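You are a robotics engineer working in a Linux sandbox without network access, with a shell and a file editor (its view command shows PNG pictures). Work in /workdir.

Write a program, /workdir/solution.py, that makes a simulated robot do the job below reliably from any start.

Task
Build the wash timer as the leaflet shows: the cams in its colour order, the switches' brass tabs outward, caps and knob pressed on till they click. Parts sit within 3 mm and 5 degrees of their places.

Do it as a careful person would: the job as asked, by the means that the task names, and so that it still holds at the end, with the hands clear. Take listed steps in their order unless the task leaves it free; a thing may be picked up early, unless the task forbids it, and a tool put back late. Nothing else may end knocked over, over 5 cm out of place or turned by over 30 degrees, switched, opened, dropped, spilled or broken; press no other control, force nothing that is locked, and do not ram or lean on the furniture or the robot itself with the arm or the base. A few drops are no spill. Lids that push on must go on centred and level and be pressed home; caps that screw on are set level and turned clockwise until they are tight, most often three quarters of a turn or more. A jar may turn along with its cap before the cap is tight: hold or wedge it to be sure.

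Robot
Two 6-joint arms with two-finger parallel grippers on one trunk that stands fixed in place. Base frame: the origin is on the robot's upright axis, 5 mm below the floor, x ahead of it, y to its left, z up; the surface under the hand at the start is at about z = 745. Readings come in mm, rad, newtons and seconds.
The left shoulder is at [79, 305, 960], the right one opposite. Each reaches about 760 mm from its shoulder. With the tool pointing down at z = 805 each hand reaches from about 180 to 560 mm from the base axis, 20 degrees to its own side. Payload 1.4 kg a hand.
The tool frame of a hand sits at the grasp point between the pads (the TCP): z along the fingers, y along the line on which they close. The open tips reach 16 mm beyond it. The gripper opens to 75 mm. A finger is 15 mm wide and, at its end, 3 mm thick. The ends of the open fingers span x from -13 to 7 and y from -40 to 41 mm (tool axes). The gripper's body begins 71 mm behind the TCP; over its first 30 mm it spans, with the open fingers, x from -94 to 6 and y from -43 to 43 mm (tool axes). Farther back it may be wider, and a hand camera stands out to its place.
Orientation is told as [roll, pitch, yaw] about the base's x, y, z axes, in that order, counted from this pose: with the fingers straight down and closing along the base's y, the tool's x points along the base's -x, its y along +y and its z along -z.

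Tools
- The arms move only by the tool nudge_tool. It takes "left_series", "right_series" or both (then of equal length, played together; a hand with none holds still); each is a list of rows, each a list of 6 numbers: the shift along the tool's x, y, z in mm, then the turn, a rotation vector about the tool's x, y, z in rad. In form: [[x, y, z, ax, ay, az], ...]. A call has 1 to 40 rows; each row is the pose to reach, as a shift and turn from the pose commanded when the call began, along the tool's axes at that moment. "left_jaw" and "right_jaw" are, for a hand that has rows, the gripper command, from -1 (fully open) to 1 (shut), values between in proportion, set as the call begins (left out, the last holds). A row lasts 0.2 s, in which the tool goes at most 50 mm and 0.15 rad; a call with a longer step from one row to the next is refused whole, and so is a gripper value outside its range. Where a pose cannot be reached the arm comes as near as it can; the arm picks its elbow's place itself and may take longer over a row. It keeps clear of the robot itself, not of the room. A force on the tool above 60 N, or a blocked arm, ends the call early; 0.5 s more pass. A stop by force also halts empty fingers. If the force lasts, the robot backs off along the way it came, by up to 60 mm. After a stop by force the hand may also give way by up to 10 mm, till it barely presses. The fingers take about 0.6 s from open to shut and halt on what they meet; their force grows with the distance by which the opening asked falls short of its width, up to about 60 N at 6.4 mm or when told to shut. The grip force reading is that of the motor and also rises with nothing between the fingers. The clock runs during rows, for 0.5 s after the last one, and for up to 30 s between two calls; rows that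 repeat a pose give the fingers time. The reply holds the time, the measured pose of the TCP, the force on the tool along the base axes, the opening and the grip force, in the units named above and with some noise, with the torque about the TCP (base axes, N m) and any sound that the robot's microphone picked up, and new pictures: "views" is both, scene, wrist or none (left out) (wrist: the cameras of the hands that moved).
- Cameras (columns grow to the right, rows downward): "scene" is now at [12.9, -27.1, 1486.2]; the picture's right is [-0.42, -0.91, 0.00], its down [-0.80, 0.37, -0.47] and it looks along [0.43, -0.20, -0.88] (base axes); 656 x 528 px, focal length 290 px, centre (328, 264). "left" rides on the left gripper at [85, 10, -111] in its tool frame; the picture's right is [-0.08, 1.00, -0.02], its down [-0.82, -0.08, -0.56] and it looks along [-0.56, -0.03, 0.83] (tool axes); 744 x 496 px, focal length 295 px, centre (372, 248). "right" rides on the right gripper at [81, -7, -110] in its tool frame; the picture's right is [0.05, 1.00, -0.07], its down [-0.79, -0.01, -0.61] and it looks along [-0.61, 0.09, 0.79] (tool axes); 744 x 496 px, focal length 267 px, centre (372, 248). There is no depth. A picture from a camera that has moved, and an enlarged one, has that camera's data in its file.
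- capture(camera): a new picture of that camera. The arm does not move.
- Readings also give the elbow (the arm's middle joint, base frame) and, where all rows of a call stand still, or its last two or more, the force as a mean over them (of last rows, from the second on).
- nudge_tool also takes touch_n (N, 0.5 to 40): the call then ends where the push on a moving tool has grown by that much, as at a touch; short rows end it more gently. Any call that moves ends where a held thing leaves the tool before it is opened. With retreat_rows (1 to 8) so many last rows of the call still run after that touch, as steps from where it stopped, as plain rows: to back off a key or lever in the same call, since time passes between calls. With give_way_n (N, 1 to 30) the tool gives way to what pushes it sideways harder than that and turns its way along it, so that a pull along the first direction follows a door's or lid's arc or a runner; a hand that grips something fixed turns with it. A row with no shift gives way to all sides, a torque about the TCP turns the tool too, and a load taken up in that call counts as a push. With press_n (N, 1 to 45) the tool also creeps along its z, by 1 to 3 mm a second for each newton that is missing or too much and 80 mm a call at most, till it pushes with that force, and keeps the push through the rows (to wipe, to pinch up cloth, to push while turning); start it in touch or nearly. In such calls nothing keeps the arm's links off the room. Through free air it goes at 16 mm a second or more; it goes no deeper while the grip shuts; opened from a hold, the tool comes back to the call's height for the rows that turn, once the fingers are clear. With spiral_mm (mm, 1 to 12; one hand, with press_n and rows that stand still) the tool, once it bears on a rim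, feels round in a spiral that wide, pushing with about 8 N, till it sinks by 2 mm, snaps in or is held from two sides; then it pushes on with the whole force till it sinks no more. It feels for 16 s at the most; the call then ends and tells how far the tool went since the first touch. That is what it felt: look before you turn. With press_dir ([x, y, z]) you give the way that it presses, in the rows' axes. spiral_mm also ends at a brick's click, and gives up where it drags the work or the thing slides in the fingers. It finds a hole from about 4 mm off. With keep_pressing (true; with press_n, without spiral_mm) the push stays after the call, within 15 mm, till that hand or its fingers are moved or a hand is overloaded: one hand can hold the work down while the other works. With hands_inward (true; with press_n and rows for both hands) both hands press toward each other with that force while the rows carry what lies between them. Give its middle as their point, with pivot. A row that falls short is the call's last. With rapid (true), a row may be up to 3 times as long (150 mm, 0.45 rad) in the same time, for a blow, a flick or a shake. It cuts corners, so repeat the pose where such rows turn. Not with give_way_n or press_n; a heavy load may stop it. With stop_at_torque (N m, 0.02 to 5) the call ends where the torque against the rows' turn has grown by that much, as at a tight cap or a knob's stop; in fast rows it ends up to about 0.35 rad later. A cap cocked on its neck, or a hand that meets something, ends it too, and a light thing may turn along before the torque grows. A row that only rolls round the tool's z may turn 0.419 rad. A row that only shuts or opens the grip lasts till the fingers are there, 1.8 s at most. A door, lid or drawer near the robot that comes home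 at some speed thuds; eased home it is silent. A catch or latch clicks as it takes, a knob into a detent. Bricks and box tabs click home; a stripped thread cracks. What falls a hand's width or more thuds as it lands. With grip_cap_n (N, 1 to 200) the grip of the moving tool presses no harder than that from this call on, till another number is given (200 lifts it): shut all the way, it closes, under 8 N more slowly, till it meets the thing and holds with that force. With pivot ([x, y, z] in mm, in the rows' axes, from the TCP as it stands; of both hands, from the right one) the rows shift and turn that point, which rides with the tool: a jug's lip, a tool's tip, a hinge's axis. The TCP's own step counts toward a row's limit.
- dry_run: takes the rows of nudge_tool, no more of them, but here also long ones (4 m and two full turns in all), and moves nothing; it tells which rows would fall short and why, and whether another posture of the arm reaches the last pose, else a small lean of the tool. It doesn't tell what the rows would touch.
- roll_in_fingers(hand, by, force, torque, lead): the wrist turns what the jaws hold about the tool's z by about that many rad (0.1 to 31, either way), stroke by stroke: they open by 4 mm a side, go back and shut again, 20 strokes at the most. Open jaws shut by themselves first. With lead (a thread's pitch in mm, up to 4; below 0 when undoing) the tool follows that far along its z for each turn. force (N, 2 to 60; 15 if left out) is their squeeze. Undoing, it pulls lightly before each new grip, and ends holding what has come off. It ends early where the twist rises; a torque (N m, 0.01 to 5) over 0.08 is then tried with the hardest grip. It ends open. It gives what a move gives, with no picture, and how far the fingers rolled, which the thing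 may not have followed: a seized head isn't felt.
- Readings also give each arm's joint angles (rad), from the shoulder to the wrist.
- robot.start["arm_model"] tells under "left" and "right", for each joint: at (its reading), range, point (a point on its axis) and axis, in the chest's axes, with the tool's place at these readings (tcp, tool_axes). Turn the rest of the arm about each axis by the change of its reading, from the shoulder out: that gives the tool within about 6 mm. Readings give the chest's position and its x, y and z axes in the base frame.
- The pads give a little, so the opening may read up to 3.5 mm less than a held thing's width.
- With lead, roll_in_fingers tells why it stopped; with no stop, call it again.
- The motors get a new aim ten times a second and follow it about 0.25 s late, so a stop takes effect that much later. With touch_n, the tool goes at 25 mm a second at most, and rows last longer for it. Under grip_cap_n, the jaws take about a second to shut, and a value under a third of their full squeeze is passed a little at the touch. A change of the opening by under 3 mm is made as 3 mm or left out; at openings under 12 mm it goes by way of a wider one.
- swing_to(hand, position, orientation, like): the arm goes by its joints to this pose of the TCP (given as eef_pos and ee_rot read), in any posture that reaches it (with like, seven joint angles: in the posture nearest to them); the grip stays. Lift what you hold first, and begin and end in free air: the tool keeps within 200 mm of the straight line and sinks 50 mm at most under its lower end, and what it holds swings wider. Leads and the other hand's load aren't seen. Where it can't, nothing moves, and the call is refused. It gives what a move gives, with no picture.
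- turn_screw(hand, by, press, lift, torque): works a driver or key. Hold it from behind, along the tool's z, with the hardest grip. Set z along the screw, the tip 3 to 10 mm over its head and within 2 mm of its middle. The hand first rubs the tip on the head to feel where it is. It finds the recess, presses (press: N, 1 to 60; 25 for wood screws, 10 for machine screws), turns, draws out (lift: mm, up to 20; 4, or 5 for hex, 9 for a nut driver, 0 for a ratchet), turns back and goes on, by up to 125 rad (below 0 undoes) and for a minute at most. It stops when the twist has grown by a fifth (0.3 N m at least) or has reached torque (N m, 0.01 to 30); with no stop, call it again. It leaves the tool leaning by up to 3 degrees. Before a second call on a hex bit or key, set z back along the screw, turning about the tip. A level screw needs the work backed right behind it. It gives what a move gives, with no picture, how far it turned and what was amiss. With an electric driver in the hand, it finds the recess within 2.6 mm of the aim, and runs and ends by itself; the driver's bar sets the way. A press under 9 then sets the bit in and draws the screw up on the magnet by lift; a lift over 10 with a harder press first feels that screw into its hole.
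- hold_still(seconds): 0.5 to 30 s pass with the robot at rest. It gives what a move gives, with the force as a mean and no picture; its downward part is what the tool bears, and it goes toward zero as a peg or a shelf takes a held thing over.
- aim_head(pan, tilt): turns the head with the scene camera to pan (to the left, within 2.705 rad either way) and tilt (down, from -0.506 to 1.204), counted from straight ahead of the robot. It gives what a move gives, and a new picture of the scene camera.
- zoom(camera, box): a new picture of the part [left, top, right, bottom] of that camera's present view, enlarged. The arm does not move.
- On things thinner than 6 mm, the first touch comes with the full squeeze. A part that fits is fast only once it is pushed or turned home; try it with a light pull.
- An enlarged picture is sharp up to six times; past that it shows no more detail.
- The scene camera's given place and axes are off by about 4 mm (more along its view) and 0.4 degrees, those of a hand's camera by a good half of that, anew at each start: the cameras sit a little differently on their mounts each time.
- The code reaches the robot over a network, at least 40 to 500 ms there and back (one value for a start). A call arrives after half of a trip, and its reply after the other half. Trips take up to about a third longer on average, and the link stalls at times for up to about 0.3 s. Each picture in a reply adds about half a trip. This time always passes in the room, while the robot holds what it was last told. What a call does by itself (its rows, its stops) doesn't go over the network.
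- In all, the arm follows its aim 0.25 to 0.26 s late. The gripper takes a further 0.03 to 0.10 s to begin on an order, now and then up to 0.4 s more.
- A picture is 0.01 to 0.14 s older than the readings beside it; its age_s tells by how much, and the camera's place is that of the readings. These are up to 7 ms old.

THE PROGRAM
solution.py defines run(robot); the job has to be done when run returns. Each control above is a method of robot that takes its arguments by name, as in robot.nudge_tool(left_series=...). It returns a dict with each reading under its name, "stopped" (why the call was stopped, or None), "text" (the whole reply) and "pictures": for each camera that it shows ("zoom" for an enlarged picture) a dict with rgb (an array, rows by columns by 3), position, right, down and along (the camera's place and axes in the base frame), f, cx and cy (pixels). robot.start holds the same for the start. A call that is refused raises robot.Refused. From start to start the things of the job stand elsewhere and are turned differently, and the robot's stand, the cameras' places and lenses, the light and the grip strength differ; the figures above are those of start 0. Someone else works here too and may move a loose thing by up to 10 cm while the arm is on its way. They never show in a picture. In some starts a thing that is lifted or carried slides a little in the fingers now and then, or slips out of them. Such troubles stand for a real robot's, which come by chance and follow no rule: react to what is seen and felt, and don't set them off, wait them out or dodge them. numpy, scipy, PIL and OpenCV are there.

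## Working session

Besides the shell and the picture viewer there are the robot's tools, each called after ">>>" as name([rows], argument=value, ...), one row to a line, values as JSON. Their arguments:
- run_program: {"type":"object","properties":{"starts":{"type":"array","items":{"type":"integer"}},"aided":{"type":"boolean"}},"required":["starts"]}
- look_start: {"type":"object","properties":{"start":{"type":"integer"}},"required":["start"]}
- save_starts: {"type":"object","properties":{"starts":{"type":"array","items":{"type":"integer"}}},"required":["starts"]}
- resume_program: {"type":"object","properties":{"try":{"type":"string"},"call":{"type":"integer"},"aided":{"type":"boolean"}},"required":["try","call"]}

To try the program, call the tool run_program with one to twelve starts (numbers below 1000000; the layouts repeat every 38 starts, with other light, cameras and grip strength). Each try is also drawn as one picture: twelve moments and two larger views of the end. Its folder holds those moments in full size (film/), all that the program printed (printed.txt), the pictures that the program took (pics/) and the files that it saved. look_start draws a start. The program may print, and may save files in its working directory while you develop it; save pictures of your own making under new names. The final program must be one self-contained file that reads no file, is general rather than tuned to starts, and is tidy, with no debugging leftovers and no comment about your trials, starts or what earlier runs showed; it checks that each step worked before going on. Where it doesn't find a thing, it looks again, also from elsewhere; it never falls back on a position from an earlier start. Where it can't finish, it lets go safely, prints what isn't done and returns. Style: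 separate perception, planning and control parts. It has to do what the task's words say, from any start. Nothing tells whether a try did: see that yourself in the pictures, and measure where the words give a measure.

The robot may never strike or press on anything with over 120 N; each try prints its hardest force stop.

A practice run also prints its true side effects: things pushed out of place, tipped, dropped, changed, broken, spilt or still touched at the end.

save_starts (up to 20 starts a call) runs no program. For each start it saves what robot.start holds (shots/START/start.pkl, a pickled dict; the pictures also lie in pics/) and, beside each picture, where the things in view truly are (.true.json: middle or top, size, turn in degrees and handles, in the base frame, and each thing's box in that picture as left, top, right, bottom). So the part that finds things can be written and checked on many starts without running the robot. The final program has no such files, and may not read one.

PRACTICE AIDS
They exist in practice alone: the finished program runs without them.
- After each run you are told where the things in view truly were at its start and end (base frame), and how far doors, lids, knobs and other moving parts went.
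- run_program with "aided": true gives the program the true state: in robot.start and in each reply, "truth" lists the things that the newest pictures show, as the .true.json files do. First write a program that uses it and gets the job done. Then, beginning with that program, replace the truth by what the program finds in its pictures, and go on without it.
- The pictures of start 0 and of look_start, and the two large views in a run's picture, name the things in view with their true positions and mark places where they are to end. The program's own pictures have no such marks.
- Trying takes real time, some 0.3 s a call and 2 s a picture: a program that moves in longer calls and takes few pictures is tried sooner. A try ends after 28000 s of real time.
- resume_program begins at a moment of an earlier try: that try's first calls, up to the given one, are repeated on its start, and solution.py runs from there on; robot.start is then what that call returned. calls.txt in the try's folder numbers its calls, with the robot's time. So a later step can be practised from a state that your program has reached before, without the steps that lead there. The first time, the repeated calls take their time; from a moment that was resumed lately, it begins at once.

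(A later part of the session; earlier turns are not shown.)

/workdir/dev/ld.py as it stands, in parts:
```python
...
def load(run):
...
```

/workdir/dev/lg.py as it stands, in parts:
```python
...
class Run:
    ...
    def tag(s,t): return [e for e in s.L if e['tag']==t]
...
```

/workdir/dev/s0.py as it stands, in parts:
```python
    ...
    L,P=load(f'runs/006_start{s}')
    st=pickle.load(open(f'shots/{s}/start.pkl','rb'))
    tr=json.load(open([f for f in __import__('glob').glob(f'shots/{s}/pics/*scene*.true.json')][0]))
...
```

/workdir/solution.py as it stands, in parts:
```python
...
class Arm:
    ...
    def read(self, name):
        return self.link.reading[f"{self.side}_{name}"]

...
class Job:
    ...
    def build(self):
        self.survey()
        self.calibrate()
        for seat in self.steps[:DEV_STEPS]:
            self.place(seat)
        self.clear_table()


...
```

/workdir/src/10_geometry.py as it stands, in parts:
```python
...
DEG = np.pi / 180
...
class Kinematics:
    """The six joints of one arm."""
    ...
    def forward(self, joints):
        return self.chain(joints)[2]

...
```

```bash
cd /workdir && cat src/60_control.py src/70_skills.py src/80_job.py
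```

```text
# ==================================================================================================
# CONTROL: moving the arms
# ==================================================================================================

class Link:
    """The robot, its latest readings and what it has heard."""

    def __init__(self, robot):
        self.robot, self.reading, self.clicks = robot, robot.start, 0

    def act(self, name, **arguments):
        try:
            self.reading = getattr(self.robot, name)(**arguments)
        except self.robot.Refused as refusal:
            raise Trouble(f"{name} was refused: {refusal}") from refusal
        self.clicks += "click" in self.reading["text"].lower()
        return self.reading

    def picture(self, camera, box=None):
        if box is None:
            return self.robot.capture(camera=camera)["pictures"][camera]
        return self.robot.zoom(camera=camera, box=[float(edge) for edge in box])["pictures"]["zoom"]


class Arm:
    """One arm, commanded joint by joint so that the friction of each can be made up for."""

    STIFFNESS = np.array([80, 80, 80, 10, 10, 10]) * 1000.0           # N mm per rad
    SLACK = np.array([0.22, 0.08, 0.05, 0.12, 0.13, 0.1]) * DEG       # between motor and link
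    # How far the command has to lead a joint that turns down (first row) or up (second row):
    # without load, and for each N m that weight puts on it.
    LEADS = np.array([[-0.55, -0.3, -0.3, -0.8, -0.75, -0.75],
                      [0.55, 0.35, 0.25, 0.8, 0.75, 0.75]]) * DEG
    LEADS_BY_LOAD = np.array([[0, -0.18, -0.18, -0.3, -1.5, 0], [0, 0.11, 0.11, -0.3, -1.5, 0]]) * DEG
    LAGS = np.array([0, 0, 0, 0.4, 0.4, 0.4])                         # in rows
    FINEST = 0.04 * DEG
    ROWS = 40

    def __init__(self, link, side):
        self.link, self.side, self.ideal = link, side, Kinematics(side)
        picture = link.robot.start["pictures"].get(side) or link.picture(side)
        self.lens = picture["f"], (picture["cx"], picture["cy"]), np.shape(picture["rgb"])[1::-1]
        self.model = ArmModel(self.ideal, invert(self.read_pose) @ camera_pose(picture))
        self.command, self.command_known = self.motors, False
        self.learnt_leads = np.zeros((2, 6))

    def read(self, name):
        return self.link.reading[f"{self.side}_{name}"]

    @property
    def read_pose(self):
        rotation = Rotation.from_euler("xyz", self.read("ee_rot")).as_matrix()
        return make_pose(rotation @ rot_y(np.pi), self.read("eef_pos"))

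    @property
    def motors(self):
        return np.delete(self.read("joint angles"), 2)

    @property
    def joints(self):
        strain = np.clip((self.command - self.motors) / (0.25 * DEG), -1, 1)
        return self.motors - self.SLACK * strain

    @property
    def tool(self):
        return self.model.tool(self.joints)

    @property
    def camera(self):
        return Camera(self.tool @ self.model.mount, *self.lens)

    @property
    def opening(self):
        return self.read("gripper_width")

    def play(self, commands, opening=None):
        """Sends joint commands as rows of tool poses."""
        rows = [self.command]
        for command in commands:
            step = difference(self.ideal.forward(command), self.ideal.forward(rows[-1]))
            count = 1 + int(max(length(step[:3]) / 46, length(step[3:]) / 0.14))
            rows += list(np.linspace(rows[-1], command, count + 1)[1:])
        for first in range(1, len(rows), self.ROWS):
            batch = rows[first:first + self.ROWS]
            back = invert(self.ideal.forward(self.command))
            steps = [back @ self.ideal.forward(joints) for joints in batch]
            order = {f"{self.side}_series": [difference(step, np.eye(4)).tolist() for step in steps]}
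            if opening is not None:
                order[f"{self.side}_jaw"] = float(np.clip(1 - 2 * opening / FULL_OPENING, -1, 1))
            stopped = self.link.act("nudge_tool", **order)["stopped"]
            self.command = batch[-1]
            if stopped:
                self.command, self.command_known = self.motors, False
                raise Trouble(f"the {self.side} arm was stopped: {stopped}")

    def lead(self, joints, ways):
        """How far the commands lie ahead of joints that turn down (-1), rest (0) or turn up (1)."""
        down, up = (self.LEADS + self.LEADS_BY_LOAD * self.ideal.weight_torques(joints)
                    + self.learnt_leads)
        return (up + down) / 2 + ways * (up - down) / 2

    def follow(self, path, opening=None, free=True):
        """Leads the joints along a path. In free air, it learns their friction on the way."""
        here, ways = self.joints, np.zeros(6)
        commands = [here + self.lead(here, ways)]
        for joints, ahead in zip(path, [*path[1:], path[-1]]):
            turning = np.abs(joints - here) > self.FINEST
            ways = np.where(turning, np.sign(joints - here), ways)
            here = np.where(turning, joints, here)
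            commands.append(here + self.lead(here, ways) + self.LAGS * (ahead - joints))
        before = self.joints  # DEV
        self.play(commands + commands[-1:], opening)
        NOTE("follow", side=self.side, before=before, goal=here, after=self.joints, ways=ways, lead=self.lead(here, ways), free=free, rows=len(path))  # DEV
        if free:
            short = np.stack([ways < 0, ways > 0]) * (here - self.joints)
            self.learnt_leads = np.clip(self.learnt_leads + 0.3 * short, -0.7 * DEG, 0.7 * DEG)

    def paced(self, poses, speed):
        """Joint angles, one set a row, along closely spaced poses at a top speed in mm/s."""
        steps = np.array([difference(*pair) for pair in zip(poses[1:], poses)])
        way = np.r_[0, np.cumsum(np.maximum(length(steps[:, :3]), 330 * length(steps[:, 3:])))]
        strides = np.ones(1) * min(5, 0.2 * speed)
        while strides.sum() < way[-1]:
            from_end = np.minimum(np.arange(len(strides) + 1), np.arange(len(strides) + 1)[::-1])
            strides = np.minimum(5 + 12 * from_end, 0.2 * speed)
        joints = np.array([self.model.joints(pose) for pose in poses])
        marks = np.cumsum(strides) / strides.sum() * way[-1]
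        return list(np.stack([np.interp(marks, way, angles) for angles in joints.T], 1))

    def line(self, start, end, speed):
        way = difference(end, start)
        return self.paced([shifted(turned(start, way[3:] * share, start[:3, 3]), way[:3] * share)
                           for share in np.linspace(0, 1, 16)], speed)

    def move(self, *tools, speed=60, free=True):
        """Goes straight to each of some poses."""
        self.follow([joints for start, end in zip((self.tool, *tools), tools)
                     for joints in self.line(start, end, speed)], free=free)

    def settle(self, tool, tolerance):
        """Goes on correcting until the tool is within tolerance of a pose."""
        for _ in range(4):
            miss = difference(tool, self.tool)
            if max(length(miss[:3]), 80 * length(miss[3:])) < tolerance:
                return
            self.move(tool)

    def travel(self, tool, height, opening=None):
        """Goes straight up to a height, across, and straight down to a pose."""
        def lifted(pose):
            return raised(pose, max(0.0, height - pose[2, 3]))

        if not self.command_known:
            self.move(lifted(self.tool), free=False)
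            self.fix_command()
        start, end = (self.model.joints(lifted(pose)) for pose in (self.tool, tool))
        across = [lifted(self.model.tool(joints)) for joints in np.linspace(start, end, 30)]
        self.follow(self.line(self.tool, lifted(self.tool), 150) + self.paced(across, 220)
                    + self.line(lifted(tool), tool, 130), opening)

    def fix_command(self):
        """Rows count from the last command, which is not told; a swing on the spot sets it."""
        joints = self.ideal.clipped(self.joints, 5 * DEG)
        pose = self.ideal.forward(joints)
        angles = Rotation.from_matrix(pose[:3, :3] @ rot_y(np.pi)).as_euler("xyz")
        self.link.act("swing_to", hand=self.side, position=pose[:3, 3].tolist(),
                      orientation=angles.tolist(), like=np.insert(joints, 2, 0).tolist())
        self.command, self.command_known = joints, True

    def grip(self, opening):
        """Works the fingers while the joints rest."""
        self.play([self.joints + self.lead(self.joints, 0)] * 3, opening)

    def push(self, joints, point, force):
        """Strains against what holds the joints at these angles, with a force at a tool point."""
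        strain = force @ self.model.jacobian(joints, point)[:3] / self.STIFFNESS
        command = joints + strain + self.lead(joints, np.clip(strain / DEG, -1, 1))
        count = 2 + int(np.abs(command - self.command).max() / DEG)
        self.play([*np.linspace(self.command, command, count), command])

    def park(self, height, bearing=1.6):
        """Moves aside, out of the head camera's view."""
        bearing = -self.ideal.sign * bearing
        spot = self.ideal.shoulder + [*polar(260, bearing), 10]
        self.travel(tool_pose(spot, bearing, 0), height)


# ==================================================================================================
# CONTROL: what a hand does with the parts
# ==================================================================================================

@dataclass
class Held:
    part: Part
    grasp: Grasp
    pose: np.ndarray                              # of the part, in the tool frame

    @property
    def kind(self):
        return self.part.kind


class Hand:
    """An arm with its camera, and the part that it holds."""

    HOVER = 7.0
    SEARCH = [(0, 0), (0, 0), *polar(1.1, np.arange(4) * np.pi / 2),
              *polar(1.9, (np.arange(6) + 0.5) * np.pi / 3)]

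    def __init__(self, link, side):
        self.arm = Arm(link, side)
        self.eye = HandEye(self.arm)
        self.held = None

    def travel(self, world, tool, opening=None):
        hang = 34 if self.held and self.held.kind is SPACER else 0
        self.arm.travel(tool, world.table + TRAVEL_HEIGHT + hang, opening)

    def calibrate(self, world):
        """Learns the arm's errors from views of the gearbox. Tells whether these agree."""
        arm, sightings = self.arm, []
        for pose in viewing_poses(arm.model, world, 9):
            self.travel(world, pose, FULL_OPENING)
            camera = self.eye.own_place(world.gearbox)
            if camera.score > 0.65:
                sightings.append((arm.joints, camera.pose))
                if len(sightings) in (1, 3):
                    arm.model, _ = arm.model.fitted_to(sightings)
        if len(sightings) < 6:
            return False
        arm.model, worst = arm.model.fitted_to(sightings)
        NOTE("calibrated", True, n=len(sightings), worst=worst, zeros=arm.model.zeros / DEG, shift=arm.model.shift, mount=(arm.model.mount - arm.model.given_mount)[:3, 3])  # DEV
        NOTE("sightings", side=arm.side, sightings=sightings, mount=arm.model.given_mount)  # DEV
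        return worst < 10

    def take(self, world, part, grasp):
        """Picks a part up. Tells whether it lay as planned; if not, it only corrects the part."""
        arm, kind = self.arm, part.kind
        opening = widest_opening(world.obstacles([part]), part.pose @ grasp.pose, grasp.width)
        tips = grip_of(kind, grasp.azimuth)[0][2]
        self.travel(world, raised(part.pose @ grasp.pose, 66 - tips / 2), opening)
        seen = self.eye.lying(part, 22)
        NOTE("seen", True, d=difference(seen, part.pose) / [1, 1, 1, DEG, DEG, DEG])  # DEV
        if abs(difference(seen, part.pose)[5]) > 8 * DEG:
            part.pose = level_pose(*part.place, yaw_of(seen))
            return False
        above = kind.height - tips + 8
        arm.move(raised(seen @ grasp.pose, 60 - tips / 2), raised(seen @ grasp.pose, above))
        first = seen  # DEV
        seen = self.eye.lying(Part(kind, seen), 6)
        NOTE("seen2", True, d=difference(seen, first) / [1, 1, 1, DEG, DEG, DEG], miss=difference(raised(seen @ grasp.pose, above), arm.tool) / [1, 1, 1, DEG, DEG, DEG])  # DEV
        arm.settle(raised(seen @ grasp.pose, above - 2), 3.5)
        arm.move(raised(seen @ grasp.pose, 0 if tips else -2.5), speed=20, free=False)
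        NOTE("down", True, miss=difference(seen @ grasp.pose, arm.tool) / [1, 1, 1, DEG, DEG, DEG])  # DEV
        arm.grip(0)
        if not grasp.width - 8 < arm.opening < grasp.width + 2:
            raise Trouble(f"the fingers missed the {kind.name}")
        pose = invert(arm.tool) @ seen
        self.held = Held(part, grasp, shifted(pose, [0, -pose[1, 3], 0]))
        arm.move(raised(arm.tool, 25))
        self.look_at_held()
        NOTE("taken", True, w=arm.opening, d=difference(self.held.pose, invert(grasp.pose)) / [1, 1, 1, DEG, DEG, DEG])  # DEV
        return True

    def look_at_held(self):
        if self.arm.opening < self.held.grasp.width - 8:
            raise Trouble(f"the {self.held.kind.name} has slipped out")
        self.held.pose = self.eye.held(self.held.kind, self.held.pose)

    def let_go(self):
        self.arm.grip(self.held.grasp.opening)
        self.held = None
        self.arm.move(raised(self.arm.tool, 30), speed=30)

    def set_down(self, world, spot):
        arm, held = self.arm, self.held
        self.travel(world, raised(spot, 30) @ invert(held.pose))
        self.look_at_held()
        arm.move(raised(spot, -6) @ invert(held.pose), speed=25, free=False)
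        pose = arm.tool @ held.pose
        NOTE("set", True, d=difference(pose, spot) / [1, 1, 1, DEG, DEG, DEG])  # DEV
        held.part.pose = level_pose(*pose[:2, 3], spot[2, 3], yaw_of(pose))
        self.let_go()

    def aim(self, world, gearbox, entry):
        """Trims the wrist until lowering the shoulder alone brings the part to the entry.

        Gives the gearbox's pose and the joint angles at the entry.
        """
        arm, held = self.arm, self.held
        for tolerance in (0.5, 0.5, 0.6, 0.7, 0.8, np.inf):
            gearbox = self.eye.gearbox(gearbox, world.fitted, held, 3)
            miss = difference(gearbox @ entry, arm.tool @ held.pose)
            jacobian = arm.model.jacobian(arm.joints, held.pose[:3, 3])[[0, 1, 2, 5]]
            step = np.zeros(6)
            step[[1, 3, 4, 5]] = np.linalg.solve(jacobian[:, [1, 3, 4, 5]], miss[[0, 1, 2, 5]])
            trim = step * [0, 0, 0, 1, 1, 1]
            NOTE("aim", True, miss=miss / [1, 1, 1, DEG, DEG, DEG], left=jacobian @ trim / [1, 1, 1, DEG], trim=trim[3:] / DEG)  # DEV
            arm_of_turn = POST_X / 2 if held.kind is BRIDGE else PIN_Y
            if length(jacobian @ trim * [1, 1, 0, arm_of_turn]) < tolerance:
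                return gearbox, arm.joints + step * [0, 1, 0, 0, 0, 0]
            arm.follow([arm.joints + trim])

    def thread(self, world, gearbox, seat, turn):
        """Brings the hovering part onto its shaft, pins or post. Gives the gearbox's pose."""
        arm, held = self.arm, self.held
        for x, y in self.SEARCH:
            gearbox, touch = self.aim(world, gearbox, level_pose(seat.x + x, y, seat.entry, turn))
            hover = arm.joints
            per_mm = np.eye(6)[1] / -arm.model.jacobian(touch, held.pose[:3, 3])[2, 1]
            for depth in (6, 10):
                arm.follow(np.linspace(arm.joints, arm.joints + (touch + per_mm * depth - arm.joints) * np.eye(6)[1], 5)[1:], free=False)
                sunk = seat.entry - (invert(gearbox) @ arm.tool @ held.pose)[2, 3]
                NOTE("tap", True, depth=depth, at=difference(invert(gearbox) @ arm.tool @ held.pose, level_pose(seat.x, 0, seat.entry, turn)) / [1, 1, 1, DEG, DEG, DEG])  # DEV
                if sunk > 3:
                    break
            self.look_at_held()
            gearbox = self.eye.gearbox(gearbox, world.fitted, held, 3)
            at = difference(invert(gearbox) @ arm.tool @ held.pose, level_pose(seat.x, 0, seat.entry, turn))
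            NOTE("tapped", True, kind=held.kind.name, at=at / [1, 1, 1, DEG, DEG, DEG])  # DEV
            if at[2] < -2 and length(at[:2]) < 2.5:
                return gearbox
            arm.follow([arm.joints - per_mm * (self.HOVER - at[2])])
        raise Trouble(f"the {held.kind.name} does not go on")

    def fit(self, world, seat, turn):
        """Puts the held part on its seat and lets go."""
        arm, held, gearbox = self.arm, self.held, world.gearbox

        def tool_at(height):
            return gearbox @ level_pose(seat.x, 0, height, turn) @ invert(held.pose)

        self.travel(world, tool_at(SHAFT_TOP + 32))
        self.look_at_held()
        gearbox = self.eye.gearbox(gearbox, world.fitted, held, 15)
        NOTE("gearbox", True, d=difference(gearbox, world.gearbox) / [1, 1, 1, DEG, DEG, DEG])  # DEV
        world.gearbox = level_pose(*gearbox[:2, 3], world.table, yaw_of(gearbox))
        arm.move(tool_at(SHAFT_TOP + 24), tool_at(seat.entry + self.HOVER), speed=35)
        gearbox = self.thread(world, gearbox, seat, turn)
        if seat.clicks:
            self.press(world, gearbox, seat)
        else:
            height = (invert(gearbox) @ arm.tool @ held.pose)[2, 3]
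            arm.follow(arm.line(tool_at(height), tool_at(seat.z - 1), 25), free=False)
        NOTE("lowered", True, at=difference(invert(gearbox) @ arm.tool @ held.pose, level_pose(seat.x, 0, seat.z, turn)) / [1, 1, 1, DEG, DEG, DEG])  # DEV
        self.let_go()
        gearbox = self.eye.gearbox(gearbox, world.fitted + [seat], None, 5)
        match = self.eye.seated(gearbox, world.fitted, seat, turn)
        NOTE("seated", True, score=match.score, at=difference(match.pose, level_pose(seat.x, 0, seat.z, turn)) / [1, 1, 1, DEG, DEG, DEG])  # DEV

    def press(self, world, gearbox, seat):
        arm, held = self.arm, self.held
        clicks = arm.link.clicks
        for force in (6, 12, 18, 26, 34, 42):
            tool = raised(arm.tool, -2) if force == 6 else tool
            arm.push(arm.model.joints(tool), held.pose[:3, 3], -UP * force)
            NOTE("press", True, f=force, at=difference(invert(gearbox) @ arm.tool @ held.pose, seat.pose)[:3], lean=lean_of(arm.tool @ held.pose) / DEG, F=np.array(arm.read("contact_force")), clicks=arm.link.clicks)  # DEV
            if arm.link.clicks > clicks:
                break
        arm.push(arm.joints, held.pose[:3, 3], np.zeros(3))


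# ==================================================================================================
# THE JOB
# ==================================================================================================

class Job:
    def __init__(self, robot):
        self.link = Link(robot)
        self.head = HeadEye(self.link)
        self.hands = {side: Hand(self.link, side) for side in SIDES}
        self.world, self.steps = None, []
        self.busy = set(SIDES)                    # the arms that are not parked

    @property
    def models(self):
        return [hand.arm.model for hand in self.hands.values()]

    def clear_table(self, but=None):
        """Parks the arms, but for one that is to work next."""
        for side in sorted(self.busy - {but}):
            table = self.world.table if self.world else TABLE_GUESS + 40
            self.hands[side].arm.park(table + TRAVEL_HEIGHT)
        self.busy = {but} - {None}
        return self.hands.get(but)

    def survey(self):
        self.clear_table()
        view = self.head.view()
        fitted = self.world.fitted if self.world else []
        gearbox = find_gearbox(view, self.world.table if self.world else TABLE_GUESS, assembly_shape(fitted))
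        if self.world is None:
            leaflet = find_leaflet(view, gearbox.pose[2, 3])
            self.steps = assembly_steps(read_leaflet(view, leaflet.pose))
            trays = find_trays(view, gearbox.pose[2, 3], yaw_of(leaflet.pose) + np.pi / 2)
            self.world = World(levelled(gearbox.pose), leaflet.pose, trays)
        world = self.world
        world.gearbox = level_pose(*gearbox.pose[:2, 3], world.table, yaw_of(gearbox.pose))
        wanted = Counter(seat.kind for seat in self.steps[len(fitted):])
        world.loose = find_parts(view, wanted, WORK_AREA, world.table,
                                 view.colour(ring(world.gearbox, 125, 0)), [footprint(GEARBOX, world.gearbox)])
        for part in world.loose:
            part.pose = level_pose(*part.place[:2], world.floor(part.place), yaw_of(part.pose))
        if world.known_table is None:
            world.mark_table()
        NOTE("survey", True, g=gearbox.score, n=len(world.loose), of=sum(wanted.values()))  # DEV

    def calibrate(self):
        for side in SIDES:
            for _ in range(3):
                agreed = self.clear_table(side).calibrate(self.world)
                self.clear_table()
                if not self.head.gearbox_unmoved(self.world):
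                    self.survey()
                elif agreed:
                    break

    def place(self, seat):
        world = self.world
        for _ in range(7):
            parts = [part for part in world.loose if part.kind is seat.kind]
            moves = {part: Routes(self.models, world, part, seat).first_move(part.pose) for part in parts}
            part = min(moves, key=lambda part: moves[part].cost)
            move = moves[part]
            NOTE("move", True, kind=seat.kind.name, side=move.grasp.side, tilt=move.grasp.tilt / DEG, cost=move.cost, stop=move.stopover is not None)  # DEV
            if move.cost == np.inf and DEV_SKIP:  # DEV
                self.steps.remove(seat); return  # DEV
            if move.cost == np.inf:
                raise Trouble(f"the {seat.kind.name} is out of reach")
            hand = self.clear_table(move.grasp.side)
            try:
                if not hand.take(world, part, move.grasp):
                    continue
                if move.stopover is not None:
                    hand.set_down(world, move.stopover)
                    continue
                hand.fit(world, seat, move.turn)
                world.loose.remove(part)
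                world.fitted.append(seat)
                return
            except Trouble as trouble:
                NOTE("trouble", True, what=str(trouble))  # DEV
                if hand.held and hand.arm.opening > 5:
                    raise
                hand.held = None
                hand.arm.grip(move.grasp.opening)
                self.survey()
        raise Trouble("too many tries")

    def build(self):
        self.survey()
        self.calibrate()
        for seat in self.steps[:DEV_STEPS]:
            self.place(seat)
        self.clear_table()


def run(robot):
    Job(robot).build()
```

```bash
cd /workdir && cat dev/hook.py dev/build.sh dev/lg.py dev/ov.py dev/fake.py dev/t4.py dev/ed.py dev/dv.py; ls runs
```

```text
# ---- dev only
import pickle as _pickle, time as _time, traceback as _tb
np.set_printoptions(precision=2, suppress=True, linewidth=200)
_LOG=[];_N=[0,0];_T0=_time.time();_TXT=[];_LAST={}
def _fmt(v):
    if isinstance(v,np.ndarray): return '['+' '.join('%.1f'%x if abs(x)>=10 else '%.2f'%x for x in v.ravel())+']'
    return '%.2f'%v if isinstance(v,(float,np.floating)) else str(v)
def NOTE(tag,say=False,**k):
    _LOG.append(dict(tag=tag,n=_N[0],**{('count' if a=='n' else a):b for a,b in k.items()}))
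    if say:
        _TXT.append('%d %s '%(_N[0],tag)+' '.join(f'{a}={_fmt(b)}' for a,b in k.items()))
        if tag in('trouble',): print(_TXT[-1][:110])
def SHOW(tag,view,shape,match,**k):
    NOTE('show',what=tag,pic=_N[1],cam=view.pose,f=view.focal,c=view.centre,blockers=[np.float32(b) for b in view.blockers],pose=match.pose,score=match.score,**k)
    _TXT.append('%d   (%s pic %d score %.2f)'%(_N[0],tag,_N[1],match.score))
class _Proxy:
    def __init__(s,r): s._r=r;s.start=r.start;s.Refused=r.Refused
    def __getattr__(s,name):
        def f(**k):
            _N[0]+=1;r=getattr(s._r,name)(**k);_N[1]+=len(r.get('pictures') or {})
            e={a:b for a,b in r.items() if a not in('pictures','text')};e['pictures']={c:{a:b for a,b in p.items() if a!='rgb'} for c,p in (r.get('pictures') or {}).items()}
            if 'time' in r: _LAST.update(r)
            _LOG.append(dict(tag='call',n=_N[0],name=name,args={a:b for a,b in k.items() if 'series' not in a},reply=e,wall=_time.time()-_T0))
            odd=[l for l in r.get('text','').split('\n') if not l.startswith(('time','left','right','chest','head','taken'))]
            if odd and name not in('zoom','capture'): _TXT.append('%d TEXT %s'%(_N[0],' | '.join(odd)[:300]))
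            return r
        return f
_run=run
def run(robot):
    try: _run(_Proxy(robot))
    except BaseException: print(_tb.format_exc()[-700:])
    finally:
        print('calls',_N,'wall %.0f cpu %.0f sim %s'%(_time.time()-_T0,_time.process_time(),_LAST.get('time')))
        _pickle.dump(_LOG,open('log.pkl','wb'));open('notes.txt','w').write('\n'.join(_TXT)+'\n')
#!/bin/bash
# dev/build.sh [final] | dev/build.sh 'python lines appended'
cd /workdir
if [ "$1" = final ]; then cat src/*.py | grep -v '# DEV$' > solution.py
else (cat src/*.py; echo "DEV_STEPS=99;DEV_SKIP=0"; echo -e "$1"; cat dev/hook.py) > solution.py; fi
python3 -c "import solution" && wc -l solution.py
exec(open('dev/dv.py').read())
import os
from PIL import Image
def NOTE(*a,**k): pass
def SHOW(*a,**k): pass
ALL=[*CAMS.values(),RATCHET,DIAL,SWITCH,BRIDGE,SPACER,CAP,KNOB];K={k.name:k for k in ALL}
STEPS=assembly_steps('red white blue yellow green orange'.split())
class Run:
    def __init__(s,name):
        s.dir=sorted(glob.glob('runs/'+name.replace(':','_start').rjust(3,'0')))[-1];s.L=pickle.load(open(s.dir+'/log.pkl','rb'))
        s.files=sorted((f for f in glob.glob(s.dir+'/pics/*.png') if not os.path.basename(f).startswith('000_')),key=lambda f:int(os.path.basename(f).split('_')[0]))
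        s.shows={e['pic']:e for e in s.L if e['tag']=='show'}
    def tag(s,t): return [e for e in s.L if e['tag']==t]
    def rgb(s,n): return np.array(Image.open(s.files[n-1]).convert('RGB'))
    def view(s,n):
        e=s.shows[n];return View(dict(rgb=s.rgb(n),f=e['f'],cx=e['c'][0],cy=e['c'][1]),e['cam'],e['blockers'])
    def shape(s,n):
        e=s.shows[n];return K[e['kind']].shape if 'kind' in e else assembly_shape(STEPS[:e.get('seats',0)])
    def over(s,n,pose=None):
        e=s.shows[n];I=draw(s.rgb(n),s.view(n),s.shape(n),e['pose'] if pose is None else pose)
        return cv2.putText(I,'%d %s %.2f'%(n,e['what'],e['score']),(5,20),0,.7,(255,0,255),2)
exec(open('dev/lg.py').read())
# ov.py cols scale run:start pic pic ... run:start pic ...
ims=[]
for a in sys.argv[3:]:
    if ':' in a: R=Run(a)
    else: ims.append(R.rgb(int(a[1:])) if a[0]=='r' else R.over(int(a)))
mont(ims,int(sys.argv[1]),'tmp/m.png',float(sys.argv[2]))
exec(open('dev/t4.py').read())
class Fake:
    Refused=KeyError
    def __init__(s,n=0):
        s.start=pickle.load(open(f'shots/{n}/start.pkl','rb'));s.r=dict(s.start);s.r['stopped']=None;s.T={h:Kinematics(h).forward(np.delete(s.r[h+'_joint angles'],2)) for h in SIDES};s.path=[]
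    def set(s,h,T):
        s.T[h]=T;s.r[h+'_joint angles']=np.insert(Kinematics(h).inverse(T),2,0);return s.r
    def swing_to(s,hand,position,orientation,like): return s.set(hand,Kinematics(hand).forward(np.delete(like,2)))
    def nudge_tool(s,**k):
        h=[h for h in SIDES if h+'_series' in k][0];R=np.array([[0]*6]+k[h+'_series']);d=np.diff(R,axis=0)
        Ts=[s.T[h]@make_pose(from_rotvec(r[3:]),r[:3]) for r in R];a=[length(difference(x,y)[3:]) for x,y in zip(Ts,Ts[1:])];s.path+=Ts
        if length(d[:,:3]).max()>50 or length(d[:,3:]).max()>.15: print('  over',len(R),length(d[:,:3]).max(),length(d[:,3:]).max(),length(d[:,3:]).argmax(),max(a))
        return s.set(h,Ts[-1])
if 'fake' in sys.argv[0]:
  for s in (13,19):
    w=world(s);l=Link(Fake(s))
    for h in SIDES:
        H=Hand(l,h);H.arm.park(950)
        for p in viewing_poses(H.arm.model,w,9): H.travel(w,p)
        H.arm.park(950)
exec(open('dev/dv.py').read())
import os
ALL=[*CAMS.values(),RATCHET,DIAL,SWITCH,BRIDGE,SPACER,CAP,KNOB];K={k.name:k for k in ALL}
if not os.path.exists('tmp/worlds.pkl'):
    R=pickle.load(open('tmp/found.pkl','rb'));W={}
    for s in SS:
        v=View(mos(s));G,parts=R[s];lf=find_leaflet(v,G[2,3]).pose;tr=find_trays(v,G[2,3],yaw_of(lf)+np.pi/2)
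        W[s]=(G,lf,tr,parts)
    pickle.dump(W,open('tmp/worlds.pkl','wb'))
M=[ArmModel(Kinematics(s),np.eye(4)) for s in SIDES]
def world(s):
    G,lf,tr,parts=pickle.load(open('tmp/worlds.pkl','rb'))[s]
    w=World(levelled(G),lf,tr,[Part(K[n],levelled(p)) for n,p in parts]);w.mark_table()
    for p in w.loose: p.pose[2,3]=w.floor(p.place)
    return w
if __name__=='__main__' and 't4' in sys.argv[0]:
  for s in (map(int,sys.argv[1:]) if sys.argv[1:] else SS):
    w=world(s);t=time.time();out=[]
    for seat in assembly_steps('red white blue yellow green orange'.split()):
        part=min((p for p in w.loose if p.kind is seat.kind),key=lambda p:grasp_costs(M,p.kind,p.pose,w.obstacles([p])).min());o=seat.kind.name[:3]+':'
        for i in range(4):
            m=Routes(M,w,part,seat).first_move(part.pose)
            if m.cost==np.inf: o+='XXX';break
            o+='%s%d'%(m.grasp.side[0].upper(),round(m.grasp.tilt/DEG))
            if m.stopover is None: break
            part.pose=m.stopover
        out.append(o);w.loose.remove(part);w.fitted.append(seat)
    print(s,round(time.time()-t),' '.join(out),flush=True)
def sub(f,*pairs):
    import glob
    f=glob.glob(f'/workdir/src/{f}*')[0];s=open(f).read()
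    for a,b in zip(pairs[::2],pairs[1::2]):
        if isinstance(a,tuple):
            i=s.index(a[0]);j=s.index(a[1],i) if a[1] else len(s);s=s[:i]+b+s[j:]
        else:
            assert a in s,(f,a);s=s.replace(a,b)
    open(f,'w').write(s)
# offline helpers: exec(open('dev/dv.py').read())
import sys,glob,pickle,time; sys.path.insert(0,'dev')
NOTE=SHOW=lambda *a,**k:None
for _f in sorted(glob.glob('src/*.py')): exec(compile(open(_f).read(),_f,'exec'))
from ld import load,rgb
from mont import mont
np.set_printoptions(precision=2,suppress=True,linewidth=170)
SS=[0,6,7,11,12,13,14,15,16,17,18,19]
def mos(s): return pickle.load(open(f'tmp/mos{s}.pkl','rb'))
def draw(I,v,shape,T,scale=1,col=None,r=14):
    P,D,W=v.edges(shape,T)
    if not len(P): return I
    u,t=v.trace(T,P,D);s=v.support(u,t)
    for a,b in zip(u,s): cv2.circle(I,tuple(int(round(c)) for c in ((a+.5)*scale-.5)*16),r,col or ((0,255,0) if b>.3 else (255,0,0)),-1,cv2.LINE_AA,4)
    return I
def rectify(v,T,z,half,step):
    g=np.arange(-half,half,step)+step/2;x,y=np.meshgrid(g,-g)
    return np.clip(v.sample(v.project(apply(T,np.stack([x,y,0*x+z],-1)))),0,255).astype(np.uint8)
002_start0
003_start0
004_start1
004_start2
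004_start3
004_start4
004_start5
004_start8
005_start10
005_start2
005_start9
006_start1
006_start9
007_start1
007_start9
008_start0
008_start11
008_start12
008_start13
008_start14
008_start15
008_start16
008_start17
008_start18
008_start19
008_start6
008_start7
009_start0
009_start7
010_start12
010_start13
010_start19
```

```bash
cd /workdir && cat runs/010_start13/printed.txt | tail -15; cat runs/010_start13/notes.txt | tail -20; tail -5 runs/010_start13/calls.txt | cut -c1-1500; ls runs/010_start13
```

```text
~~~~~~~~^^^^^^^^^^^^^^^^^^^^^^^^^^^^^^^^^^^^^^^^^^^^^^^^^^^^^^^^^^^^^^^^^^^^^^^
                + self.line(lifted(tool), tool, 130), opening)
                ^^^^^^^^^^^^^^^^^^^^^^^^^^^^^^^^^^^^^^^^^^^^^^
  File "solution.py", line 1472, in follow
    self.play(commands + commands[-1:], opening)
    ~~~~~~~~~^^^^^^^^^^^^^^^^^^^^^^^^^^^^^^^^^^^
  File "solution.py", line 1450, in play
    stopped = self.link.act("nudge_tool", **order)["stopped"]
              ~~~~~~~~~~~~~^^^^^^^^^^^^^^^^^^^^^^^
  File "solution.py", line 1375, in act
    raise Trouble(f"{name} was refused: {refusal}") from refusal
<run_path>.Trouble: nudge_tool was refused: row 6 steps farther than a row can; nothing moved

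calls [62, 35] wall 146 cpu 17 sim 136.9
25   (own pic 16 score 0.94)
27   (own pic 17 score 0.92)
29   (own pic 18 score 0.93)
31   (own pic 19 score 0.94)
33   (own pic 20 score 0.86)
35   (own pic 21 score 0.90)
37   (own pic 22 score 0.93)
37 calibrated n=9 worst=6.16 zeros=[0.36 0.21 0.48 0.47 1.41 -0.57] shift=[0.10 -2.61 8.55] mount=[1.08 3.08 -0.28]
40 unmoved score=0.92 d=[0.16 -0.05 -0.20 -0.00 -0.00 0.00]
42   (own pic 25 score 0.89)
44   (own pic 26 score 0.93)
46   (own pic 27 score 0.88)
48   (own pic 28 score 0.90)
50   (own pic 29 score 0.88)
52   (own pic 30 score 0.88)
54   (own pic 31 score 0.84)
56   (own pic 32 score 0.84)
58   (own pic 33 score 0.82)
58 calibrated n=9 worst=16.01 zeros=[-0.00 -0.25 1.29 1.44 0.77 -2.45] shift=[2.56 1.58 5.76] mount=[-0.09 1.15 -2.83]
61 unmoved score=0.91 d=[0.21 -0.08 -0.32 -0.00 -0.00 0.00]
57 130.7 s nudge_tool
58 131.1 s zoom
59 136.9 s nudge_tool
60 137.3 s capture
61 137.8 s zoom
calls.txt
film
film.png
log.pkl
notes.txt
pics
printed.txt
solution.py
```

```bash
cd /workdir && cat runs/010_start19/printed.txt | tail -15; cat runs/010_start19/notes.txt | tail -20; tail -3 runs/010_start19/calls.txt | cut -c1-1500
```

```text
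~~~~~~~~^^^^^^^^^^^^^^^^^^^^^^^^^^^^^^^^^^^^^^^^^^^^^^^^^^^^^^^^^^^^^^^^^^^^^^^
                + self.line(lifted(tool), tool, 130), opening)
                ^^^^^^^^^^^^^^^^^^^^^^^^^^^^^^^^^^^^^^^^^^^^^^
  File "solution.py", line 1472, in follow
    self.play(commands + commands[-1:], opening)
    ~~~~~~~~~^^^^^^^^^^^^^^^^^^^^^^^^^^^^^^^^^^^
  File "solution.py", line 1450, in play
    stopped = self.link.act("nudge_tool", **order)["stopped"]
              ~~~~~~~~~~~~~^^^^^^^^^^^^^^^^^^^^^^^
  File "solution.py", line 1375, in act
    raise Trouble(f"{name} was refused: {refusal}") from refusal
<run_path>.Trouble: nudge_tool was refused: row 1 steps farther than a row can; nothing moved

calls [55, 31] wall 121 cpu 16 sim 107.2
19 survey g=0.94 n=20 of=20
21   (own pic 14 score 0.91)
23   (own pic 15 score 0.90)
25   (own pic 16 score 0.93)
27   (own pic 17 score 0.89)
29   (own pic 18 score 0.91)
31   (own pic 19 score 0.91)
33   (own pic 20 score 0.89)
35   (own pic 21 score 0.86)
37   (own pic 22 score 0.87)
37 calibrated n=9 worst=7.13 zeros=[0.67 -0.13 -0.57 2.52 2.12 0.62] shift=[5.18 1.00 0.26] mount=[1.97 -0.04 -1.67]
40 unmoved score=0.94 d=[0.01 0.02 0.00 0.00 -0.00 -0.00]
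42   (own pic 25 score 0.84)
44   (own pic 26 score 0.90)
46   (own pic 27 score 0.82)
48   (own pic 28 score 0.82)
50   (own pic 29 score 0.80)
52   (own pic 30 score 0.80)
54   (own pic 31 score 0.84)
52 105.7 s zoom
53 107.2 s nudge_tool
54 107.5 s zoom
```

View /workdir/start0/pics/000_scene.png

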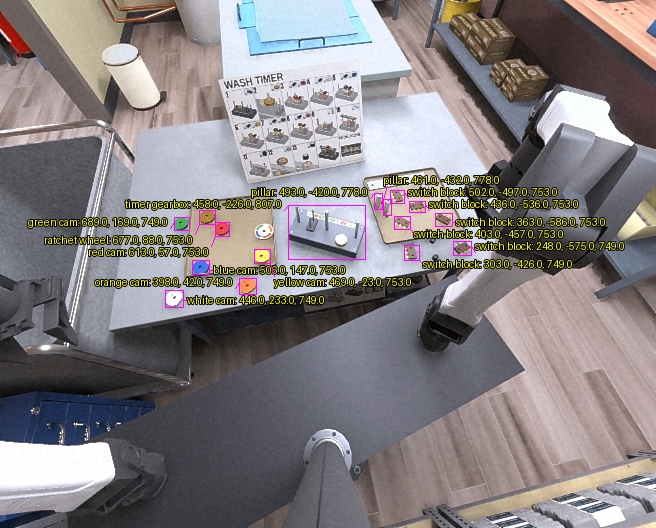

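```bash
cd /workdir && ls shots | head -30; ls runs/010_start19/pics | head; cat > dev/replay.py <<'EOF'
# replay.py run:start  -- runs that try's solution.py offline on the logged replies
import sys,glob,pickle,os,json,numpy as np
from PIL import Image
name=sys.argv[1];d='runs/'+name.replace(':','_start');s=name.split(':')[1]
L=[e for e in pickle.load(open(d+'/log.pkl','rb')) if e['tag']=='call']
files=sorted((f for f in glob.glob(d+'/pics/*.png') if not os.path.basename(f).startswith('000_')),key=lambda f:int(os.path.basename(f).split('_')[0]))
class End(BaseException): pass
class R:
    Refused=KeyError
    def __init__(z): z.start=pickle.load(open(f'shots/{s}/start.pkl','rb'));z.i=0;z.p=0
    def __getattr__(z,n):
        def f(**k):
            z.last=(n,k)
            if z.i>=len(L): raise End()
            e=L[z.i];z.i+=1;assert e['name']==n,(z.i,n,e['name']);r=dict(e['reply'],text='')
            for c in r['pictures']: r['pictures'][c]['rgb']=np.array(Image.open(files[z.p]).convert('RGB'));z.p+=1
            return r
        return f
G={};exec(compile(open(d+'/solution.py').read(),'sol','exec'),G)
r=R()
try: job=G['Job'](r);job.build()
except End: pass
EOF
python3 - <<'EOF'
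import sys,os
sys.argv=['x','010:19']
print(os.path.exists('shots/19/start.pkl'))
exec(open('dev/replay.py').read())
n,k=r.last
for a,b in k.items():
    if 'series' in a:
        b=np.array([[0]*6]+b);d=np.diff(b,axis=0);print(np.c_[b[1:],np.linalg.norm(d[:,:3],axis=1),np.linalg.norm(d[:,3:],axis=1)].round(3))
arm=job.hands['right'].arm
print(np.degrees(arm.command),np.degrees(arm.motors))
EOF
```

```text
0
1
10
11
12
13
14
15
16
17
18
19
2
3
4
5
6
7
8
9
000_left.json
000_left.png
000_right.json
000_right.png
000_scene.json
000_scene.png
009_scene.json
009_scene.png
010_zoom.json
010_zoom.png
True
[[ -13.31  -52.89   18.08    0.02    0.15   -0.1    57.46    0.18]
 [ -14.41  -99.43   29.84   -0.04    0.26   -0.19   48.01    0.15]
 [  -8.22 -137.07   39.52   -0.15    0.28   -0.27   39.36    0.14]
 [   0.18 -166.13   49.84   -0.25    0.21   -0.35   31.96    0.14]
 [   6.35 -189.59   61.45   -0.29    0.08   -0.44   26.89    0.17]
 [   6.73 -189.71   61.33   -0.28    0.08   -0.43    0.42    0.01]
 [   4.   -190.68   53.78   -0.27    0.12   -0.4     8.08    0.05]
 [  -2.94 -191.08   49.47   -0.25    0.15   -0.34    8.18    0.07]
 [ -16.8  -190.68   43.73   -0.22    0.2    -0.25   15.01    0.11]
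 [ -39.77 -187.43   39.19   -0.17    0.26   -0.14   23.64    0.13]
 [ -66.99 -179.91   38.97   -0.1     0.3    -0.03   28.25    0.13]
 [ -95.64 -167.41   43.7    -0.03    0.33    0.07   31.61    0.13]
 [-124.33 -149.36   53.34    0.06    0.34    0.18   35.24    0.13]
 [-151.57 -125.56   67.52    0.14    0.33    0.28   38.85    0.13]
 [-175.75  -96.31   85.43    0.21    0.29    0.38   41.97    0.13]
 [-194.97  -63.76  105.33    0.28    0.25    0.48   42.72    0.12]
 [-208.82  -29.03  126.04    0.33    0.19    0.56   42.74    0.12]
 [-216.47    4.91  145.32    0.36    0.13    0.63   39.78    0.09]
 [-218.9    29.58  158.83    0.38    0.09    0.67   28.24    0.06]
 [-218.84   44.35  166.55    0.38    0.07    0.68   16.66    0.03]
 [-218.53   48.77  168.78    0.38    0.06    0.69    4.95    0.01]
 [-218.53   48.77  168.77    0.38    0.06    0.69    0.      0.  ]
 [-218.53   48.77  168.77    0.38    0.06    0.69    0.      0.  ]]
[ 92.66 -17.86 120.09  74.2  117.23  74.01] [  0.17 -47.5  143.41  69.61  73.63 -44.58]
```

```bash
cd /workdir && python3 - <<'EOF'
exec(open('dev/lg.py').read())
for s in (19,13):
  R=Run('010:%d'%s)
  for e in R.tag('follow')[-11:]:
    print(e['n'],e['side'],e['goal']/DEG,e['after']/DEG, Kinematics(e['side']).forward(e['after'])[:3,3])
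EOF
```

```text
32 left [77.01 19.68 83.92 46.5  96.05 14.99] [76.9  19.52 84.45 46.06 96.24 15.45] [ 166.87 -130.9   978.36]
34 left [ 75.03  51.18  42.35  58.46 101.9   26.89] [ 75.11  50.91  42.74  58.21 101.68  26.49] [ 215.89 -229.84  939.81]
36 left [ 67.32  20.8   80.88  64.3  114.23  64.58] [ 67.54  20.88  80.97  64.28 114.46  64.47] [245.24 -62.49 975.79]
38 left [-93.34   5.88  97.23  74.5   87.88  -1.61] [-93.62   5.75  97.12  74.88  87.85  -1.79] [ 48.2  563.91 984.79]
41 right [ 11.93   6.42 107.07  57.96  89.54  -3.01] [ 11.7    5.69 106.98  58.1   88.65  -4.28] [ 344.44 -240.45  939.36]
43 right [  32.83   29.54   72.26   78.92   98.79 -104.62] [  32.78   29.43   72.64   78.6    98.59 -104.12] [ 440.86 -134.45  965.21]
45 right [ -1.52  40.31  63.22  80.32  58.95 -93.92] [ -1.27  40.31  63.13  80.38  59.2  -93.72] [ 490.86 -262.11  923.7 ]
47 right [-38.17 -15.88 119.66  75.02  59.36 -84.26] [-37.88 -15.62 119.35  75.01  59.5  -84.21] [ 248.09 -387.18  974.82]
49 right [ 11.03 -58.4  147.69  69.23  72.56 -32.8 ] [  7.46 -55.33 146.05  69.79  71.15 -36.31] [ 150.59 -258.81  929.18]
51 right [ 38.86 -40.72 133.64  67.42 105.47  33.08] [  7.46 -52.79 143.75  69.05  74.76 -31.33] [ 158.94 -265.21  936.73]
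53 right [ 91.41 -19.18 122.02  73.38 115.45  72.56] [ -0.05 -47.58 143.46  69.49  73.5  -44.68] [ 165.87 -282.51  930.37]
38 left [-92.04   6.35  97.86  74.74  88.59   0.57] [-91.85   6.78  97.35  75.17  88.79   0.62] [ 55.48 562.34 979.73]
41 right [ 29.25   4.7  100.03  66.7   89.89  -0.72] [29.    3.8  99.64 66.81 88.81 -0.87] [ 309.7  -158.41  980.53]
43 right [  58.12   16.66   91.33   67.81   99.96 -104.65] [  58.11   16.94   91.15   68.     99.56 -104.52] [317.34 -18.25 963.9 ]
45 right [ -7.95  28.98  71.69  74.16  60.6  -79.34] [ -7.86  29.03  71.73  73.91  60.81 -79.28] [ 476.24 -313.67  964.09]
47 right [ -7.64 -30.09 131.43  50.43  78.24 -17.57] [ -7.5  -29.71 131.33  50.43  78.19 -17.92] [ 277.4  -307.65  967.51]
49 right [ 54.08 -58.8  139.    69.52  86.03  -2.67] [ 19.6  -42.55 134.65  59.75  81.75 -10.87] [ 208.77 -230.39  973.65]
51 right [ 84.51 -19.9  124.75  56.03 111.87  53.4 ] [ 49.17 -10.81 117.58  51.39 108.04  44.08] [ 261.94 -100.58  970.05]
53 right [ 57.15  41.12  62.86  73.49 117.56  89.24] [ 29.17  55.6   36.05  85.55 117.38  84.53] [508.   -92.96 920.36]
55 right [ -1.82  31.73  70.05  74.66  77.79 105.94] [ 27.84  56.69  33.24  86.12 117.82  84.93] [ 518.78 -101.66  924.07]
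57 right [ 17.33  -8.95 128.75  55.38  78.01 110.17] [ 19.93  10.11 119.76  48.01 118.62  64.82] [ 341.3  -245.55  869.34]
59 right [-92.14   6.89  97.88  74.32  89.23   1.98] [ -1.27  41.91  18.86  82.8  134.55   8.18] [ 520.13 -422.42 1144.22]
```

```bash
cd /workdir && python3 - <<'EOF'
exec(open('dev/lg.py').read())
R=Run('010:13')
for e in R.tag('call'):
    if e['n'] in (47,49): print({k:v for k,v in e['reply'].items() if k!='truth'})
EOF
grep -rn "dry_run" dev/*.py | head; grep -h -i "short" runs/*/printed.txt | sort | uniq | head -20 | cut -c1-400
```

```text
{'stopped': None, 'time': 110.7, 'left_eef_pos': [53.8, 561.8, 980.0], 'left_ee_rot': [-0.019, -0.01, 1.616], 'left_contact_force': [2.0, 6.7, 2.8], 'left_mean force': [1.55, 6.6, 2.3], 'left_wrist_torque': [0.06, -0.1, 0.09], 'left_gripper_width': 75.0, 'left_finger_force': 0.0, 'left_joint angles': [-1.607, 0.117, 0.0, 1.7, 1.314, 1.552, 0.009], 'left_elbow': [58.1, 351.0, 1221.9], 'right_eef_pos': [277.9, -307.0, 967.6], 'right_ee_rot': [0.031, -0.529, 0.227], 'right_contact_force': [3.6, -2.6, 4.0], 'right_mean force': [3.4, -2.1, 3.39], 'right_wrist_torque': [0.01, 0.04, 0.1], 'right_gripper_width': 75.0, 'right_finger_force': 0.0, 'right_joint angles': [-0.127, -0.52, 0.0, 2.293, 0.878, 1.367, -0.311], 'right_elbow': [-50.1, -286.1, 1189.2], "right joints allow a turn about the tool's z of": [2.618, -1.92], 'chest position': [-0.1, 0.1, 960.0], 'chest axes': [[1.0, 0.0, 0.0], [0.0, 1.0, 0.0], [0.0, 0.0, 1.0]], 'head pan, tilt': [-0.243, 1.044], 'pictures': {}}
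{'stopped': None, 'time': 113.9, 'left_eef_pos': [53.8, 561.8, 980.0], 'left_ee_rot': [-0.019, -0.01, 1.616], 'left_contact_force': [1.7, 6.6, 1.1], 'left_wrist_torque': [0.07, -0.05, 0.1], 'left_gripper_width': 75.0, 'left_finger_force': 0.0, 'left_joint angles': [-1.607, 0.117, 0.0, 1.7, 1.314, 1.552, 0.009], 'left_elbow': [58.1, 351.0, 1221.9], 'right_eef_pos': [207.8, -230.4, 973.1], 'right_ee_rot': [0.04, -0.504, 0.559], 'right_contact_force': [1.3, -1.6, 4.3], 'right_wrist_torque': [0.06, -0.09, 0.09], 'right_gripper_width': 75.0, 'right_finger_force': 0.1, 'right_joint angles': [0.346, -0.744, 0.0, 2.351, 1.045, 1.429, -0.188], 'right_elbow': [-89.0, -354.0, 1153.9], 'right hand out of reach, approached as far as the arm can': "row 7 (row 7: the arm would meet the robot's body; short by 11.0 mm and 0.035 rad)", "right joints allow a turn about the tool's z of": [0.0, -1.745], 'chest position': [-0.1, 0.1, 960.0], 'chest axes': [[1.0, 0.0, 0.0], [0.0, 1.0, 0.0], [0.0, 0.0, 1.0]], 'head pan, tilt': [-0.243, 1.044], 'pictures': {}}
dev/e1.py:4:        r=b.call('dry_run',right_series=[[0,0,0,0,0,0],[-600,0,0,0,0,0]]);print({k:v for k,v in r.items() if k!='truth'})
{'stopped': None, 'text': 'right hand would fall short: row 2 (row 2: joint 4 at its end (1 is at the shoulder); short by 387.0 mm and 0.0 rad; no clear posture reaches the last pose from here)', 'right hand would fall short': 'row 2 (row 2: joint 4 at its end (1 is at the shoulder); short by 387.0 mm and 0.0 rad; no clear posture reaches the last pose from here)', 'pictures': {}}
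```

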